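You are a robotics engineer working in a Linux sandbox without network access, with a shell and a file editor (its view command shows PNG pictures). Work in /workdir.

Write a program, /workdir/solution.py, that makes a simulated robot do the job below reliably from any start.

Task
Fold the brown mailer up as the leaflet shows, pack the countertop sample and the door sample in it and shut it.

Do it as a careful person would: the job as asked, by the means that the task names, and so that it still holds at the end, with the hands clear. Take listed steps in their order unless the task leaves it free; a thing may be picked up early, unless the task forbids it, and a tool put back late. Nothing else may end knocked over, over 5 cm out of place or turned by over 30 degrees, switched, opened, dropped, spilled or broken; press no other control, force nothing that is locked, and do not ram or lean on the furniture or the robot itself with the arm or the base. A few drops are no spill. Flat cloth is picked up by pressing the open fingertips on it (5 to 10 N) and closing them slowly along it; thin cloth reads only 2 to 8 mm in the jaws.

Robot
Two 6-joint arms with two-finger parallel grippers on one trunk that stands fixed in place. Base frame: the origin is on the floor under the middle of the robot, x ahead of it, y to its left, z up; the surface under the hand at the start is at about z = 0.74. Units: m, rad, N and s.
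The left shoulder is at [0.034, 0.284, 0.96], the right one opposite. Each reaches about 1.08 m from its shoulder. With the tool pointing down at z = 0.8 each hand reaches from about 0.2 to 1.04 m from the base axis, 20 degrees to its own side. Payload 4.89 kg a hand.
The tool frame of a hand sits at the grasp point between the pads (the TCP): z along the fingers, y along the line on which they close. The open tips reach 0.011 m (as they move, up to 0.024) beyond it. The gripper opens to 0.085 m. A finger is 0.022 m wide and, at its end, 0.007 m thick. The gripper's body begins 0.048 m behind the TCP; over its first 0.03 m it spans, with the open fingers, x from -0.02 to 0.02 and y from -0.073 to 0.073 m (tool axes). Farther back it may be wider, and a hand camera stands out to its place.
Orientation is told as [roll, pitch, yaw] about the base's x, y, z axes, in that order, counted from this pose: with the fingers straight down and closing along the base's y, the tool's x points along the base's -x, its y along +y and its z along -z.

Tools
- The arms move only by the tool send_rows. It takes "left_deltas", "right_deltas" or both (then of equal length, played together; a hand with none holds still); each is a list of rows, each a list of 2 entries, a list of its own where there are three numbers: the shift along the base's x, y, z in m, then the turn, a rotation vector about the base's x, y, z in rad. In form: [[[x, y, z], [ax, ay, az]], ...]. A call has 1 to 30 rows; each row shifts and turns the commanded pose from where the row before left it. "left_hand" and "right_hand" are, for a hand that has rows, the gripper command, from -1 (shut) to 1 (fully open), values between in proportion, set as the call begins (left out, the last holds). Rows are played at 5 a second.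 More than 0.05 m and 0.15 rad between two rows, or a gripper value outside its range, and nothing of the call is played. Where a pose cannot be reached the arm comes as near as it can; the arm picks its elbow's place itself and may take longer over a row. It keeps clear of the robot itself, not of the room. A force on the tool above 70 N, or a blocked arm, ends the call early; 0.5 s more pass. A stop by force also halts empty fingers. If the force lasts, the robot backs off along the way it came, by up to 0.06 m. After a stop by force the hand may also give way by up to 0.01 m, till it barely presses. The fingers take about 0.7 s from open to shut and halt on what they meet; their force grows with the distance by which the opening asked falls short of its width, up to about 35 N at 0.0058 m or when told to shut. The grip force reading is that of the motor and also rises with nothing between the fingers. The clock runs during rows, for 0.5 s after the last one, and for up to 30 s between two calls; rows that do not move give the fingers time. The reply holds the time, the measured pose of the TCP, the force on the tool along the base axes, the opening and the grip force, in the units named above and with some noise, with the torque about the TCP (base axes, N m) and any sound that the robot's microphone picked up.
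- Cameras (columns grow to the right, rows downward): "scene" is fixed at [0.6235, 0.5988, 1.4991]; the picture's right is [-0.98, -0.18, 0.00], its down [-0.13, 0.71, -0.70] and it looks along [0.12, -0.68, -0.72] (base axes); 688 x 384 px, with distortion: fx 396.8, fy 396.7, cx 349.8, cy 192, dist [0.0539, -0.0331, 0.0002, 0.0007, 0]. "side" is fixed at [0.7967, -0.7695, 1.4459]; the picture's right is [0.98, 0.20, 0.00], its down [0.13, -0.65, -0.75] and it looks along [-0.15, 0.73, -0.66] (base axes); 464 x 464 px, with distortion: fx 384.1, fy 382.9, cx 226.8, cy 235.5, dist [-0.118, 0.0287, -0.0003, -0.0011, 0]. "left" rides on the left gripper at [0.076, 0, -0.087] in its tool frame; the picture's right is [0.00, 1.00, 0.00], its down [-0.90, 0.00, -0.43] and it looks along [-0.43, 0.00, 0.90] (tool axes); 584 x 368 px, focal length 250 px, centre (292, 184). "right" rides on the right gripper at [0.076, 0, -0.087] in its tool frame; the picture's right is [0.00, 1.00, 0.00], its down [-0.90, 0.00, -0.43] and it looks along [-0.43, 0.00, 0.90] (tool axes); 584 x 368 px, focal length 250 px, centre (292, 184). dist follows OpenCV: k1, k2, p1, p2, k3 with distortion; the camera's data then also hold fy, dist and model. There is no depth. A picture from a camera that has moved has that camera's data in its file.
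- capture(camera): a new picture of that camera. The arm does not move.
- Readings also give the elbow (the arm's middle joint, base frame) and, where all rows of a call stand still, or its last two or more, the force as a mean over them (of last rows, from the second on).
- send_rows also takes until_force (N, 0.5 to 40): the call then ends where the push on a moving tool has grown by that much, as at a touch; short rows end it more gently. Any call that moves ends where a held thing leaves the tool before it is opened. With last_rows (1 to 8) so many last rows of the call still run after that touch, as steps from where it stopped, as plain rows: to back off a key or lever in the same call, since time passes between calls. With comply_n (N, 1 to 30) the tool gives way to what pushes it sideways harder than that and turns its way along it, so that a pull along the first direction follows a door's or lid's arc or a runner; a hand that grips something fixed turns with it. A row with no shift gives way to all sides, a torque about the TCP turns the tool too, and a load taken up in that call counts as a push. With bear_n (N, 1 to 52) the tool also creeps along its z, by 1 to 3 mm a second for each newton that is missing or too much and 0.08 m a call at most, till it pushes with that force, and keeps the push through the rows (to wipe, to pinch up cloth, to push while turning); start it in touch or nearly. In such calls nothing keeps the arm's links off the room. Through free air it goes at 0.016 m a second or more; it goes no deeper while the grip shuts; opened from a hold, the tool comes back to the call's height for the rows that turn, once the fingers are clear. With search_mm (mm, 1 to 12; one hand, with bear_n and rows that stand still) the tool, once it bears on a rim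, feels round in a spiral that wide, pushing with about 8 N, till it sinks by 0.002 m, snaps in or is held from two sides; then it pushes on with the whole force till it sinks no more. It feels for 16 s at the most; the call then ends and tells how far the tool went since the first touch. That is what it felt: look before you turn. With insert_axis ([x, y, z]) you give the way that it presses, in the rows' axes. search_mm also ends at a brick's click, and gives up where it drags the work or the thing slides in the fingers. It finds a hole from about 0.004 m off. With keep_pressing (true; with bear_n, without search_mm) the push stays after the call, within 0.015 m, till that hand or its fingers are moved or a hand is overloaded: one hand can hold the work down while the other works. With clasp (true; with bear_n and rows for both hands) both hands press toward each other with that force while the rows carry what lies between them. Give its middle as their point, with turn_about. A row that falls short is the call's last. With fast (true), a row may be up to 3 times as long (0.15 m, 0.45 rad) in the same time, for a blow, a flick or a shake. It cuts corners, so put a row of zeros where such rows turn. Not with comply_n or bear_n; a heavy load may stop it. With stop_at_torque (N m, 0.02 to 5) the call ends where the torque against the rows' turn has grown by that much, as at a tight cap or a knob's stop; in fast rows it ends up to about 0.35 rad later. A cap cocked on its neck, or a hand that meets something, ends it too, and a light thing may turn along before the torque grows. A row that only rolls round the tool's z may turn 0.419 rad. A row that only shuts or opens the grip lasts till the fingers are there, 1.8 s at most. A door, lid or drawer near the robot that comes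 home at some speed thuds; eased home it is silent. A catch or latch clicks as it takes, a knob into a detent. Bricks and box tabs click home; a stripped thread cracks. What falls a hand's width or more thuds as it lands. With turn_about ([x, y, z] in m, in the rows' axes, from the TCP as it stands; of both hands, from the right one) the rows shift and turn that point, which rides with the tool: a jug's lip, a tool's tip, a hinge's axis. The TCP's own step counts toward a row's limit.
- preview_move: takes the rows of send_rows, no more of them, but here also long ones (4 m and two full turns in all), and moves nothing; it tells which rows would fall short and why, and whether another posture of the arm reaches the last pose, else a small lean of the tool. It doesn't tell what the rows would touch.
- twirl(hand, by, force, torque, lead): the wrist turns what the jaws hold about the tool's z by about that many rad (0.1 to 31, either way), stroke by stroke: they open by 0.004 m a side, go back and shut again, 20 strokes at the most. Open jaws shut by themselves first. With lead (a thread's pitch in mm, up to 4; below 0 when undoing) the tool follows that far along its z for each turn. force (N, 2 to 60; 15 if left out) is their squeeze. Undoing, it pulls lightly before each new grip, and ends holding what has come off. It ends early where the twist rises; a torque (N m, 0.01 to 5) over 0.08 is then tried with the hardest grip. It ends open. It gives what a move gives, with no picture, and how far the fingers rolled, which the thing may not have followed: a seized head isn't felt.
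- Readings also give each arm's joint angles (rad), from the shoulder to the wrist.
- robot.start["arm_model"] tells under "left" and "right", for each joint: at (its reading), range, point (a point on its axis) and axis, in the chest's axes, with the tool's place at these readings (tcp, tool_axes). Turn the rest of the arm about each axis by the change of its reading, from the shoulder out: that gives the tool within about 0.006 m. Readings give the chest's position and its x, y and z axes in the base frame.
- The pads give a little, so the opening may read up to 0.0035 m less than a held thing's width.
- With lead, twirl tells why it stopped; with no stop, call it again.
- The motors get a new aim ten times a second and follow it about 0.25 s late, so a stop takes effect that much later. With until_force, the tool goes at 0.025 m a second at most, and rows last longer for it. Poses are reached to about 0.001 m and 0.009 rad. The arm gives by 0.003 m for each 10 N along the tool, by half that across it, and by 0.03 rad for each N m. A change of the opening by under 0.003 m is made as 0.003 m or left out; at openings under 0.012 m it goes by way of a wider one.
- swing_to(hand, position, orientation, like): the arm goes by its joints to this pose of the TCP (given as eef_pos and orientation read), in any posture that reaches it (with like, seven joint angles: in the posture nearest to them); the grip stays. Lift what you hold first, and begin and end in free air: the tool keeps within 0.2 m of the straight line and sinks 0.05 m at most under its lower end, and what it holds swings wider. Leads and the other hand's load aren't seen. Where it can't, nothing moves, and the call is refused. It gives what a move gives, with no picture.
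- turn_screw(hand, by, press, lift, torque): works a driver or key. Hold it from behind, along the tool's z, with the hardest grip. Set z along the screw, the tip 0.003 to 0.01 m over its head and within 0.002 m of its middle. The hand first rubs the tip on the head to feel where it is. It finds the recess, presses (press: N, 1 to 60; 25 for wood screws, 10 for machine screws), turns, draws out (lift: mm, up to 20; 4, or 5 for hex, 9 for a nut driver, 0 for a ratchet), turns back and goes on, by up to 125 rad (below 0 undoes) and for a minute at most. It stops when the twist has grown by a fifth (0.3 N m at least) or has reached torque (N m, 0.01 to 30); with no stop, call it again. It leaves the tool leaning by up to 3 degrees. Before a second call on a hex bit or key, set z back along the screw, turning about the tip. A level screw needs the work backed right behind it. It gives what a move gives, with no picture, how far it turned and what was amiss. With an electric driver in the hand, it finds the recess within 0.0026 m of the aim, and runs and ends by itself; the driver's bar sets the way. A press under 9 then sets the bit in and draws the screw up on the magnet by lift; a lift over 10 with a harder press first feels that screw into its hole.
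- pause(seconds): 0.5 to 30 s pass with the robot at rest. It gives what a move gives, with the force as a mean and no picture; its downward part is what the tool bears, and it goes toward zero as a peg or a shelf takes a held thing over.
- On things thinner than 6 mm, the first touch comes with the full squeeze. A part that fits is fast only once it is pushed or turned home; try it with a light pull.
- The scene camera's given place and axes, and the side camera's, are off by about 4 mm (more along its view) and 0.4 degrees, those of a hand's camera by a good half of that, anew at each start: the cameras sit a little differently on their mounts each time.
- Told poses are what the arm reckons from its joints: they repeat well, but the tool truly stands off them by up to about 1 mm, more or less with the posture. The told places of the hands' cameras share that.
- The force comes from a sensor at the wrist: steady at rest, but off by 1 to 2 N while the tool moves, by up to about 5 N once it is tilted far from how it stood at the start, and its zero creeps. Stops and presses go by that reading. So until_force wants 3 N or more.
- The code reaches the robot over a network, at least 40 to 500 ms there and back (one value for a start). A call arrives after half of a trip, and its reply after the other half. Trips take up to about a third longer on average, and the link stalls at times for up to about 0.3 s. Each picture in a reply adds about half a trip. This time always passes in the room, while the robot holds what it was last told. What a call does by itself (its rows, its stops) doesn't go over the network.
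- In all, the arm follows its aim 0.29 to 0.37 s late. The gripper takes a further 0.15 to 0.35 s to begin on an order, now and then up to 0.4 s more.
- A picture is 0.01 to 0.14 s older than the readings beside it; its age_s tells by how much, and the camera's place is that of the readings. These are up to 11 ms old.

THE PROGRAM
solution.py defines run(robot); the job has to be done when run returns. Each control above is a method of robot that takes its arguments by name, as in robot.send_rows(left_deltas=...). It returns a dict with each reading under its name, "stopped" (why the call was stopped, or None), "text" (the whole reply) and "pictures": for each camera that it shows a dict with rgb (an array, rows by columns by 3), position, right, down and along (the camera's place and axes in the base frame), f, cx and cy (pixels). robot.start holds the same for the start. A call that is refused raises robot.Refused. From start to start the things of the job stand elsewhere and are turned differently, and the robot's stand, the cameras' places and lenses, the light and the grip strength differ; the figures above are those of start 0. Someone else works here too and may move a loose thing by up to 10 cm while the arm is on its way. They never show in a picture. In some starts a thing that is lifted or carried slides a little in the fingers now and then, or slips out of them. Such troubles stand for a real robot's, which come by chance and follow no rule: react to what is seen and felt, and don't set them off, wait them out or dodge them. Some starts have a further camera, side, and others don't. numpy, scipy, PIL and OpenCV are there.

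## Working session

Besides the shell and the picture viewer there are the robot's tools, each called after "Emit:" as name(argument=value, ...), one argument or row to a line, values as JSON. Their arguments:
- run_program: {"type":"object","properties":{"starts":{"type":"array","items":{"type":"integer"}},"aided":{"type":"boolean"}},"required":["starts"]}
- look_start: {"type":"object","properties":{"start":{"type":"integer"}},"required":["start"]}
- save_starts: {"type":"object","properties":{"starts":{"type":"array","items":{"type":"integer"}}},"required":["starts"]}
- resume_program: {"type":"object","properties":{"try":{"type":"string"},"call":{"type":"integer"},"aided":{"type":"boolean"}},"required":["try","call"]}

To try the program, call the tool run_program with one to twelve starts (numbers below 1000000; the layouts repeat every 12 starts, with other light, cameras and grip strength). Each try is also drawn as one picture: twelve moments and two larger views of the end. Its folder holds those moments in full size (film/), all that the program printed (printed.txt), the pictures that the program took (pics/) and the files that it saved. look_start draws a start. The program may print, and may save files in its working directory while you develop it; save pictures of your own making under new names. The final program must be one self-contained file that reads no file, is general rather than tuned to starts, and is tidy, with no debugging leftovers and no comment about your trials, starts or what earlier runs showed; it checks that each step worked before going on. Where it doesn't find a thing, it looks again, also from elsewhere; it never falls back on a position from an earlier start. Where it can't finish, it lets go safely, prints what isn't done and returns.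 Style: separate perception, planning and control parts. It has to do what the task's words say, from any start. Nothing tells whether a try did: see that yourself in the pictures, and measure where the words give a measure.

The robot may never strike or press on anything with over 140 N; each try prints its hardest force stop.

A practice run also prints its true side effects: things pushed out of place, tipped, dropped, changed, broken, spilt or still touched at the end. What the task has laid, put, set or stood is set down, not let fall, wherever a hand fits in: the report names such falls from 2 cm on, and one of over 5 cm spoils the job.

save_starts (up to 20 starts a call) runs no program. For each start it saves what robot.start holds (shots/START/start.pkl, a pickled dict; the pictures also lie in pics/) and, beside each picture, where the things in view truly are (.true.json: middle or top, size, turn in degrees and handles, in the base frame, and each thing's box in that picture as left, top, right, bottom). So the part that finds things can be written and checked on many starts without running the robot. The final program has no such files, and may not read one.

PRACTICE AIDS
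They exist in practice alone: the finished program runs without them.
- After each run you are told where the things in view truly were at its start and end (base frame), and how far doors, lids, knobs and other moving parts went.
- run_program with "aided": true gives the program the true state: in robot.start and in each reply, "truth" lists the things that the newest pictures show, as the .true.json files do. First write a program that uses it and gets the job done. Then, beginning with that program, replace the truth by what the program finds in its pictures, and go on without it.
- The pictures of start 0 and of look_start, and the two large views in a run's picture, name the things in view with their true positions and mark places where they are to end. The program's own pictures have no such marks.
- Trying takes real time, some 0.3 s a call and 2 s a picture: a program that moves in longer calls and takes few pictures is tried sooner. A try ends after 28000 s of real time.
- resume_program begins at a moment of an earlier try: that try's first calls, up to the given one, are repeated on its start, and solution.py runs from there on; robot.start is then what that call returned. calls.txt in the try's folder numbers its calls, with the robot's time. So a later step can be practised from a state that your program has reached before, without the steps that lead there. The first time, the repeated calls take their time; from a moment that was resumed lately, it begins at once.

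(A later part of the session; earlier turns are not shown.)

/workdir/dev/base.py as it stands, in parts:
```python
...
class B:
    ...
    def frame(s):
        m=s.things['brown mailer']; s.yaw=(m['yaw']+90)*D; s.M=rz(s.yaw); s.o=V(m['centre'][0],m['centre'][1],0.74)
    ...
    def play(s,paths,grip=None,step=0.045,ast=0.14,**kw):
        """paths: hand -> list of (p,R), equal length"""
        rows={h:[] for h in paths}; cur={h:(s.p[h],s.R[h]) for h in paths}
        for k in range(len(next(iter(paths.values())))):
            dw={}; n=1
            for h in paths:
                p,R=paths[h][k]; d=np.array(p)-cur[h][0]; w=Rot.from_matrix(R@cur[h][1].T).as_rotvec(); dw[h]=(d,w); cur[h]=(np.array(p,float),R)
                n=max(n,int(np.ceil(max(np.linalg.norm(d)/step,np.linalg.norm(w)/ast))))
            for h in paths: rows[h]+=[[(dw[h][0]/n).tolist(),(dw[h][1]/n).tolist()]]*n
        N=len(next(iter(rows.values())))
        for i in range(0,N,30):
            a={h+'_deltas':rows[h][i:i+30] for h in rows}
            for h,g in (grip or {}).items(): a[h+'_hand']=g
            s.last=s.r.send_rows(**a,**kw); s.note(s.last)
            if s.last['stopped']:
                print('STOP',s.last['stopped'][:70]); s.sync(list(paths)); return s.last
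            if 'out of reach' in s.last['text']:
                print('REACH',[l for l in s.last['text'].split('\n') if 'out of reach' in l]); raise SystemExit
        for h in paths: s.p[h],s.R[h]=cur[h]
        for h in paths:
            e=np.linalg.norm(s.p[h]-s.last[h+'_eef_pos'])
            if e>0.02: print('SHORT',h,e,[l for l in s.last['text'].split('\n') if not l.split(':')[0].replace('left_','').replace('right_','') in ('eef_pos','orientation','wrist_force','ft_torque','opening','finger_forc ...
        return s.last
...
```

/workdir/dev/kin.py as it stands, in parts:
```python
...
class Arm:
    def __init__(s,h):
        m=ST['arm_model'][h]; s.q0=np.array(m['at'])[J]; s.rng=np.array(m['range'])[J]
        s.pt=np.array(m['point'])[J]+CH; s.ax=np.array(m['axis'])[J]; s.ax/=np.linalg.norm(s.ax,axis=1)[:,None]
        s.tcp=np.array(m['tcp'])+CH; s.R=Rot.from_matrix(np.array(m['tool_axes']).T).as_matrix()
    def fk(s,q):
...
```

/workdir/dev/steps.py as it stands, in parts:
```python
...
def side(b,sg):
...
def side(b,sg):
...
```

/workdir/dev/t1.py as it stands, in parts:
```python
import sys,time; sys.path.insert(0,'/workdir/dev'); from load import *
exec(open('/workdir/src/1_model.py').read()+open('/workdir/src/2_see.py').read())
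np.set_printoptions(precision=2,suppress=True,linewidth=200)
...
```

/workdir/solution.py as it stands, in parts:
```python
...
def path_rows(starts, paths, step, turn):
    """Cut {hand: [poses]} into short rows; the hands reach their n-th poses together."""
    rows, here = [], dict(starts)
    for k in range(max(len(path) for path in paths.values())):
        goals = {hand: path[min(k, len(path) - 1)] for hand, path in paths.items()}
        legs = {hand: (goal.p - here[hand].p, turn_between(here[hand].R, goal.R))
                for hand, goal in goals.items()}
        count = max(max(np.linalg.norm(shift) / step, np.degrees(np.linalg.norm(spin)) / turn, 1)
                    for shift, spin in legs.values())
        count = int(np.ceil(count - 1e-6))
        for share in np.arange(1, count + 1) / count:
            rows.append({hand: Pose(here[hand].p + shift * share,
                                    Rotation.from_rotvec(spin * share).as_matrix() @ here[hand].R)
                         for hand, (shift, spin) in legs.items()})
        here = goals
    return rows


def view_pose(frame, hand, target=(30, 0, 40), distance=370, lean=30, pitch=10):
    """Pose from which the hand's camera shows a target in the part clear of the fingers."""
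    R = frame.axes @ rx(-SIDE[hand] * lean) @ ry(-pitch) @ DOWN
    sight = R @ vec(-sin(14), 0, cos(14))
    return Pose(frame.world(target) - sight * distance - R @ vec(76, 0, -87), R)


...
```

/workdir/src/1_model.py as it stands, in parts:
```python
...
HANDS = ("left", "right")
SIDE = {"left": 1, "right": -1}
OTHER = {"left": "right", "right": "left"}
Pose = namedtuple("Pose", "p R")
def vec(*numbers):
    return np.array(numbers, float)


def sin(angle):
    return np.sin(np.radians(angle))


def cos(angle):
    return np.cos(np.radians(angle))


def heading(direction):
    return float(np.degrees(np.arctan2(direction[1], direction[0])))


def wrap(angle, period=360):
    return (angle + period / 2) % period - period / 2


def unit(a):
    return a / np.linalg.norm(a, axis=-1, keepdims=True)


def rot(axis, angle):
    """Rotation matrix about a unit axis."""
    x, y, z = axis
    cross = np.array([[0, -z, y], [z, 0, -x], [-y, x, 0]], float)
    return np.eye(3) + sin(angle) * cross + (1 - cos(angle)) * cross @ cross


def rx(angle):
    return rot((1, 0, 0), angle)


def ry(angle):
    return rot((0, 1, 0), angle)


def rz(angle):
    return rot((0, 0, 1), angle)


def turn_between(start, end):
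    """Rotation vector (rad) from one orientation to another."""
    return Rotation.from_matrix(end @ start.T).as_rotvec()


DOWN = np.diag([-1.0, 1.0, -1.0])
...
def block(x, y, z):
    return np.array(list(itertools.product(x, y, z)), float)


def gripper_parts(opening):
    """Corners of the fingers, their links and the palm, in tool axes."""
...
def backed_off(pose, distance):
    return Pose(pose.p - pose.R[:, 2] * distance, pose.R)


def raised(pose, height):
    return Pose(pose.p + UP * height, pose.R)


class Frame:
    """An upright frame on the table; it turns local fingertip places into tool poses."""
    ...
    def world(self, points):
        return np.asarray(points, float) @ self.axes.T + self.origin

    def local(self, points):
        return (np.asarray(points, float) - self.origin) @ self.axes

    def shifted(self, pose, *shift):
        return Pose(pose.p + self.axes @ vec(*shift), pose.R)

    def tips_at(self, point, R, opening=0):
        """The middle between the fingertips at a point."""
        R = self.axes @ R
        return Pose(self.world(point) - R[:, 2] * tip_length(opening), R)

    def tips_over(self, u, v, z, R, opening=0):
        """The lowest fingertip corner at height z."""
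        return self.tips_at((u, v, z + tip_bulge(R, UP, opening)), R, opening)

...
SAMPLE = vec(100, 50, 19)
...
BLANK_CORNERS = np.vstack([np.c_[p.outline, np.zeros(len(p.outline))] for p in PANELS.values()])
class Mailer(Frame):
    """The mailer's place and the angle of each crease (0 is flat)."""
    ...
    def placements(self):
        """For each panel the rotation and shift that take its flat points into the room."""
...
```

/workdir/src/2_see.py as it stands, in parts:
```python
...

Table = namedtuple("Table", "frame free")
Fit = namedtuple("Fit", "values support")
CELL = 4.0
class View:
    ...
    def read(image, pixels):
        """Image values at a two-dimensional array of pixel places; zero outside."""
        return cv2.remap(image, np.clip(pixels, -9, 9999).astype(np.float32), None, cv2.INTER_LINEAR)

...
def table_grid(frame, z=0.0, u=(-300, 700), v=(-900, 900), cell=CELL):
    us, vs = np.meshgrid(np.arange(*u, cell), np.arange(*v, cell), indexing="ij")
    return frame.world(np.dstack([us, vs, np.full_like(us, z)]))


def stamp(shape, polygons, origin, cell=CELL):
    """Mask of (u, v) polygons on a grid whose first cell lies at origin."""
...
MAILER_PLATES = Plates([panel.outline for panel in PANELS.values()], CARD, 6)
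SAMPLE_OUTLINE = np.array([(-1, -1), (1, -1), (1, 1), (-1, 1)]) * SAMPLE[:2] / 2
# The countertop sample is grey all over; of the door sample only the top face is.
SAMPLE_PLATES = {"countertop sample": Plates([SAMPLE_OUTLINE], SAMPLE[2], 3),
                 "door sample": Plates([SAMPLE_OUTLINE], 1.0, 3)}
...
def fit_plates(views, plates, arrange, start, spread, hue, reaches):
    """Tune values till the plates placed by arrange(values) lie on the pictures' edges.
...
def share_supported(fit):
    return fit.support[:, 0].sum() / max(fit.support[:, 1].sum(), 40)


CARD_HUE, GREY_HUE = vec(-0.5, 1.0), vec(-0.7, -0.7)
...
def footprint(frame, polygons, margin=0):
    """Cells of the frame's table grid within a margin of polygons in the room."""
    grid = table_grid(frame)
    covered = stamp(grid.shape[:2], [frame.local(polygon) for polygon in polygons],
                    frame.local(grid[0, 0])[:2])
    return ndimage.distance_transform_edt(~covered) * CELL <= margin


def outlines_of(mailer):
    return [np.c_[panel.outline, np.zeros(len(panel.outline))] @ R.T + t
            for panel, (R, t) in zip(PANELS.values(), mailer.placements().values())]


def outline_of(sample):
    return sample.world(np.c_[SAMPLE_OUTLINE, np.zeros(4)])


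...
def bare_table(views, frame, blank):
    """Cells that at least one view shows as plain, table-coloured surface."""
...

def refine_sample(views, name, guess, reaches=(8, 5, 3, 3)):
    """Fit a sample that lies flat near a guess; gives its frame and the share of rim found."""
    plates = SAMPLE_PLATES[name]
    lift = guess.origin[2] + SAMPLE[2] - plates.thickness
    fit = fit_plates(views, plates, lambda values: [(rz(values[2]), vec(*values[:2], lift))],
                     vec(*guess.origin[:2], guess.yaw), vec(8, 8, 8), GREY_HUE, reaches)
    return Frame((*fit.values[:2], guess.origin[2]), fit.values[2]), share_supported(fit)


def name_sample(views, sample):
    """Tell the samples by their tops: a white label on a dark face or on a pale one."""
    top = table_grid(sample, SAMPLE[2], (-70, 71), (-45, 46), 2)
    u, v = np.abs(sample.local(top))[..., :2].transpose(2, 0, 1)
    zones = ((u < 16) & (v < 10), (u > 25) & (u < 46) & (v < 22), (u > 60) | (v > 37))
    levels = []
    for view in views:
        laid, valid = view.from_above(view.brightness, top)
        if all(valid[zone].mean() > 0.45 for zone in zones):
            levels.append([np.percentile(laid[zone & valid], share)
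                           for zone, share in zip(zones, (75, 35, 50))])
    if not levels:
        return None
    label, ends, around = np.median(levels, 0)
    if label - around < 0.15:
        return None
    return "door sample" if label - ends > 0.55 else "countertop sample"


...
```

```bash
cd /workdir; sed -i 's/label - ends > 0.55/label - ends > 0.46/' src/2_see.py; cat > src/3_plan.py <<'EOF'
# ======================================================================================
# Planning
# ======================================================================================

def path_rows(starts, paths, step, turn):
    """Cut {hand: [poses]} into short rows; the hands reach their n-th poses together."""
    rows, here = [], dict(starts)
    for k in range(max(len(path) for path in paths.values())):
        goals = {hand: path[min(k, len(path) - 1)] for hand, path in paths.items()}
        legs = {hand: (goal.p - here[hand].p, turn_between(here[hand].R, goal.R))
                for hand, goal in goals.items()}
        count = max(max(np.linalg.norm(shift) / step, np.degrees(np.linalg.norm(spin)) / turn, 1)
                    for shift, spin in legs.values())
        count = int(np.ceil(count - 1e-6))
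        for share in np.arange(1, count + 1) / count:
            rows.append({hand: Pose(here[hand].p + shift * share,
                                    Rotation.from_rotvec(spin * share).as_matrix() @ here[hand].R)
                         for hand, (shift, spin) in legs.items()})
        here = goals
    return rows


def view_pose(frame, hand, target=(30, 0, 40), distance=370, lean=30, pitch=10):
    """Pose from which the hand's camera shows a target in the part clear of the fingers."""
    R = frame.axes @ rx(-SIDE[hand] * lean) @ ry(-pitch) @ DOWN
    sight = R @ vec(-sin(20), 0, cos(20))
    return Pose(frame.world(target) - sight * distance - R @ vec(76, 0, -87), R)


class ArmModel:
    """Kinematics of one arm, to tell beforehand what it reaches and what room it takes."""

    def __init__(self, start, hand):
        model = start["arm_model"][hand]
        chest, axes = vec(*start["chest position"]) * 1000, np.array(start["chest axes"]).T
        self.moving = [k for k, axis in enumerate(model["axis"]) if np.any(axis)]
        self.rest = np.degrees(model["at"])[self.moving]
        self.limits = np.degrees(model["range"])[self.moving].T + vec(8, -8)[:, None]
        self.points = np.array(model["point"])[self.moving] * 1000 @ axes.T + chest
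        self.axes = unit(np.array(model["axis"])[self.moving] @ axes.T)
        self.tool = Pose(axes @ model["tcp"] * 1000 + chest, axes @ np.array(model["tool_axes"]).T)

    def forward(self, joints):
        R, t, points, axes = np.eye(3), np.zeros(3), [], []
        for point, axis, angle in zip(self.points, self.axes, joints - self.rest):
            points.append(R @ point + t)
            axes.append(R @ axis)
            turn = rot(axis, angle)
            R, t = R @ turn, t + R @ (point - turn @ point)
        return Pose(R @ self.tool.p + t, R @ self.tool.R), np.array(points), np.array(axes)

    def solve(self, pose, joints):
        """Joint angles near the given ones for a pose; None if there are none."""
        for _ in range(12):
            tool, points, axes = self.forward(joints)
            error = np.r_[(pose.p - tool.p) / 500, turn_between(tool.R, pose.R)]
            if np.linalg.norm(error) < 2e-3:
                return joints
            slopes = np.c_[np.cross(axes, tool.p - points) / 500, axes]
            change = np.degrees(np.linalg.solve(slopes @ slopes.T + 1e-4 * np.eye(6), slopes @ error))
            joints = np.clip(joints + change * min(1, 25 / np.abs(change).max()), *self.limits)
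        return None

    def spheres(self, joints):
        """Centres and radii of spheres that enclose the arm from the elbow to the fingers."""
        tool, points, _ = self.forward(joints)
        wrist, palm = backed_off(tool, 242).p, backed_off(tool, 65).p
        chain = [(points[2], points[3], 58), (points[3], points[4], 48), (points[4], wrist, 48),
                 (wrist, palm, 46), (palm - tool.R[:, 1] * 35, palm + tool.R[:, 1] * 35, 38),
                 (palm, tool.p, 25), (palm, tool.p + tool.R @ vec(82, 0, -100), 26)]
        return np.vstack([np.c_[np.linspace(a, b, 6), np.full(6, radius)] for a, b, radius in chain])


class Reach:
    """Tries tool paths on the models of both arms."""

    def __init__(self, start):
        self.arms = {hand: ArmModel(start, hand) for hand in HANDS}

    def poses_made(self, joints, paths):
        """How many of the paths' poses the arms get to while staying apart."""
        joints = {hand: joints[hand][arm.moving] for hand, arm in self.arms.items()}
        here = {hand: self.arms[hand].forward(joints[hand])[0] for hand in paths}
        count = max(len(path) for path in paths.values())
        for k in range(count):
            goals = {hand: [path[min(k, len(path) - 1)]] for hand, path in paths.items()}
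            for here in path_rows(here, goals, 90, 30):
                joints.update({hand: self.arms[hand].solve(pose, joints[hand]) for hand, pose in here.items()})
                if any(angles is None for angles in joints.values()):
                    return k
                left, right = (self.arms[hand].spheres(joints[hand]) for hand in HANDS)
                apart = np.linalg.norm(left[:, None, :3] - right[:, :3], axis=2) - left[:, 3:] - right[:, 3]
                if apart.min() < 15:
                    return k
        return count

    def allows(self, joints, paths):
        return self.poses_made(joints, paths) == max(len(path) for path in paths.values())


# ---- Where the work is done -----------------------------------------------------------

OVERHANG_U = 23
BLANK_MIDDLE = vec(61, 0, 0)


def free_span(table, blank):
    """How far the free strip along the table's edge goes to the right and to the left."""
    cells = table.frame.local(table_grid(table.frame))
    u, v = cells[..., 0], cells[..., 1]
    taken = ndimage.binary_opening(~table.free & (u > 15) & (u < 380), np.ones((4, 4)))
    middle = table.frame.local(blank.origin)[1]
    return (v[taken & (v < middle)].max(initial=middle - 800),
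            v[taken & (v > middle)].min(initial=middle + 800))


def work_place(table, blank):
    """The blank's place for folding: lid away from the robot, front over the table's edge.

    The overhang lets a finger get under the front wall and under the side flaps.
    """
    right, left = free_span(table, blank)
    low, high = right + 360, left - 400
    ahead = table.frame.local((table.frame.origin[0], 30, 0))[1]
    v = np.clip(ahead, low, high) if low < high else (low + high) / 2
    return Mailer(table.frame.world((OVERHANG_U, v, 0)), table.frame.yaw)


def edge_u(table, box, v):
    """Where the table's edge crosses the mailer's line at v."""
    return -table.frame.local(box.world((0, v, 0)))[0] / cos(box.yaw - table.frame.yaw)


def blank_route(table, blank, goal):
    """Places from the blank's to the goal that keep it on the free part of the table."""
    right, left = free_span(table, goal)
    turn = wrap(goal.yaw - blank.yaw)
    first, last = (table.frame.local(place.world(BLANK_MIDDLE)) for place in (blank, goal))
    now = table.frame.local(blank.world(BLANK_CORNERS))
    low = min(right + 25, now[:, 1].min())
    far, high = max(420, now[:, 0].max()), max(left - 25, now[:, 1].max())
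    count = int(max(abs(turn) / 5, np.linalg.norm(last - first) / 25)) + 1
    route = []
    for share in np.arange(1, count + 1) / count:
        yaw = blank.yaw + turn * share
        corners = (BLANK_CORNERS - BLANK_MIDDLE) @ rz(yaw - table.frame.yaw).T
        middle = first + (last - first) * min(1, share * max(1, abs(turn) / 60))
        middle[0] = min(middle[0], far - corners[:, 0].max())
        if share < 1:
            middle[1] = np.clip(middle[1], low - corners[:, 1].min(), high - corners[:, 1].max())
        route.append(Mailer(table.frame.world(middle) - rz(yaw) @ BLANK_MIDDLE, yaw))
    return route


# Inner corners of the blank's outline: a fingertip's place in each, and the way out of it.
FRONT_NOOK, BACK_NOOK, WING_NOOK = ((-74.5, 160), (-6, 6)), ((74.5, 160), (6, 6)), ((136, 130), (2, 12))
NOOK_PAIRS = ((FRONT_NOOK, BACK_NOOK), (BACK_NOOK, FRONT_NOOK), (FRONT_NOOK, WING_NOOK),
              (WING_NOOK, FRONT_NOOK), (WING_NOOK, WING_NOOK))
Stroke = namedtuple("Stroke", "above down along away end")


def plan_stroke(reach, joints, table, blank, route):
    """Two fingertips in opposite nooks cage the blank; take the pair that gets it farthest."""
    best, best_count = None, 0
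    for pair, flip in itertools.product(NOOK_PAIRS, (1, -1)):
        nooks = {hand: np.array(nook) * (1, SIDE[hand] * flip) for hand, nook in zip(HANDS, pair)}
        across = blank.axes[:2, :2] @ (nooks["left"][0] - nooks["right"][0])
        if abs(wrap(heading(across) - 90)) > 75:
            continue
        R = rz(wrap(blank.yaw, 180) - blank.yaw) @ DOWN

        def tips(place, hand, out=0, lift=0):
            u, v = nooks[hand][0] + nooks[hand][1] * out
            return place.tips_at((u, v, table.touch[hand] + 0.8 + lift), R)

        paths = {hand: [tips(blank, hand, 1, 60)] + [tips(place, hand) for place in [blank] + route]
                 for hand in HANDS}
        count = reach.poses_made(joints, paths) - 2
        if count > best_count:
            end, best_count = route[count - 1], count
            best = Stroke({hand: paths[hand][:1] for hand in HANDS},
                          {hand: [tips(blank, hand, 1)] for hand in HANDS},
                          {hand: paths[hand][1:count + 2] for hand in HANDS},
                          {hand: [tips(end, hand, 0.5), tips(end, hand, 0.5, 60)] for hand in HANDS}, end)
        if best_count == len(route):
            break
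    return best


# ---- Samples --------------------------------------------------------------------------

Grasp = namedtuple("Grasp", "hand pose")
GRASP_OPENING, HOVER = 63, 110
GRIPPER_POINTS = np.vstack([part.mean(0) + (part - part.mean(0)) * share
                            for part in gripper_parts(GRASP_OPENING) + [
                                block((-55, -20, 20, 60, 100), (-17, 17), (-122, -85)),
                                block((-30, 30), (-30, 30), (-100, -140, -180))]
                            for share in (1, 0.6)])


def keep_out(table, route):
    """Cells that the blank sweeps or that the hands need for folding it."""
    goal = route[-1]
    room = [goal.world([(-130, -v, 0), (u, -v, 0), (u, v, 0), (-130, v, 0)]) for u, v in ((320, 190), (70, 240))]
    return footprint(table.frame, [shape for place in route for shape in outlines_of(place)] + room, 14)


def room_at(table, pose, box, others):
    """Least distance from the gripper at a pose to the mailer, other samples and other things."""
    points = GRIPPER_POINTS @ pose.R.T + pose.p
    gaps = [MAILER_PLATES.gaps(list(box.placements().values()), points[points[:, 2] > box.origin[2] + 12])]
    gaps += [SAMPLE_PLATES["countertop sample"].gaps([(other.axes, other.origin)], points) for other in others]
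    cells = np.round((table.frame.local(points) - table.frame.local(table_grid(table.frame)[0, 0])) / CELL)
    apart = ndimage.map_coordinates(table.room, cells[:, :2].T, order=0, mode="nearest")
    return min(min(gap.min() for gap in gaps), apart.min() + 20)


def grasp_pose(sample, lean, tilt=0):
    """Fingers across the sample's middle, the wrist leaning toward the camera's side."""
    R = rx(tilt) @ ry(-lean) @ DOWN
    low = sample.tips_over(0, 0, 3.5, R, 50 if tilt else 0)
    return sample.shifted(low, 8 * sin(lean), 0, 0)


def plan_grasp(reach, joints, table, box, sample, others):
    """The reachable grasp with enough room that is the plainest; None if there is none."""
    options = []
    for half_turn, lean, tilt in itertools.product((0, 180), (13, 22, 30), (0, 7, -7)):
        yaw = wrap(sample.yaw + half_turn)
        if abs(yaw) < 125:
            pose = grasp_pose(Frame(sample.origin, yaw), lean, tilt)
            room = min(room_at(table, place, box, others) for place in (pose, raised(pose, 50)))
            options.append((abs(yaw) / 10 + lean / 3 + 2 * abs(tilt) + 4 * max(0, 10 - room), room, pose))
    nearer = "left" if box.local(sample.origin)[1] > 0 else "right"
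    for hand in (nearer, OTHER[nearer]):
        for _, room, pose in sorted(options, key=lambda option: option[0]):
            if room > 1 and reach.allows(joints, {hand: [backed_off(pose, HOVER), pose, raised(pose, 80)]}):
                return Grasp(hand, pose)
    return None


def carried(sample, grasp_at, place):
    """The tool's pose that puts a sample, held from a pose, at another place."""
    turn = place.axes @ sample.axes.T
    return Pose(place.origin + turn @ (grasp_at.p - sample.origin), turn @ grasp_at.R)


def parking_places(table, avoid, sample, others):
    """Free places for a sample, with room for the fingers, the nearest first."""
    blocked = avoid | (table.room < 25) | (table.frame.local(table_grid(table.frame))[..., 0] < 30)
    if others:
        blocked |= footprint(table.frame, [outline_of(other) for other in others], 30)
    grid, places = table_grid(table.frame), []
    for turn in (0, 90, -45, 45):
        shape = stamp((31, 31), [SAMPLE_OUTLINE @ rz(turn)[:2, :2].T], -15 * CELL)
        fits = cv2.dilate(blocked.astype(np.uint8), shape.astype(np.uint8)) == 0
        for spot, room in zip(grid[::5, ::5][fits[::5, ::5]], table.room[::5, ::5][fits[::5, ::5]]):
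            cost = np.linalg.norm(spot - sample.origin) + 2 * max(0, 100 - room) + max(0, spot[0] - 780)
            places.append((cost + abs(turn) / 3, Frame(spot, table.frame.yaw + turn)))
    return [place for _, place in sorted(places, key=lambda option: option[0])]


EOF
cat > /tmp/ins.py <<'EOF'
s=open('/workdir/src/2_see.py').read()
s=s.replace('Table = namedtuple("Table", "frame free")','''# The table: a frame on its front edge, its free cells, each cell's distance to a standing
# thing, and how much higher than that frame each hand feels the top.
Table = namedtuple("Table", "frame free room touch")''')
s=s.replace('''def refine_sample(''','''def map_table(views, frame, blank, samples, touch):
    """The table with the blank and the samples thought away."""
    loose = footprint(frame, outlines_of(blank), 12)
    for sample in samples:
        loose |= footprint(frame, [outline_of(sample)], 10)
    on_table = frame.local(table_grid(frame))[..., 0] > 12
    taken = ndimage.binary_opening(on_table & ~loose & ~bare_table(views, frame, blank), np.ones((3, 3)))
    return Table(frame, on_table & ~taken, ndimage.distance_transform_edt(~taken) * CELL, touch)


def refine_sample(''')
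s+='''def refine_held(view, name, sample):
    """Where a sample is that may have slid or tipped in the fingers: its pose and the share found."""
    plates = SAMPLE_PLATES[name]

    def pose(values):
        R = sample.R @ ry(values[2])
        return Pose(sample.p + sample.R @ vec(values[0], 0, values[1]), R)

    def arrange(values):
        place, R = pose(values)
        return [(R, place + R[:, 2] * (SAMPLE[2] - plates.thickness))]

    fit = max((fit_plates([view], plates, arrange, vec(shift, 0, 0), vec(8, 4, 6), GREY_HUE, (16, 10, 6, 4))
               for shift in (0, -12, 12)), key=lambda fit: fit.support[0, 0])
    return pose(fit.values), share_supported(fit)


'''
open('/workdir/src/2_see.py','w').write(s)
EOF
python3 /tmp/ins.py
```

```text
(no output)
```

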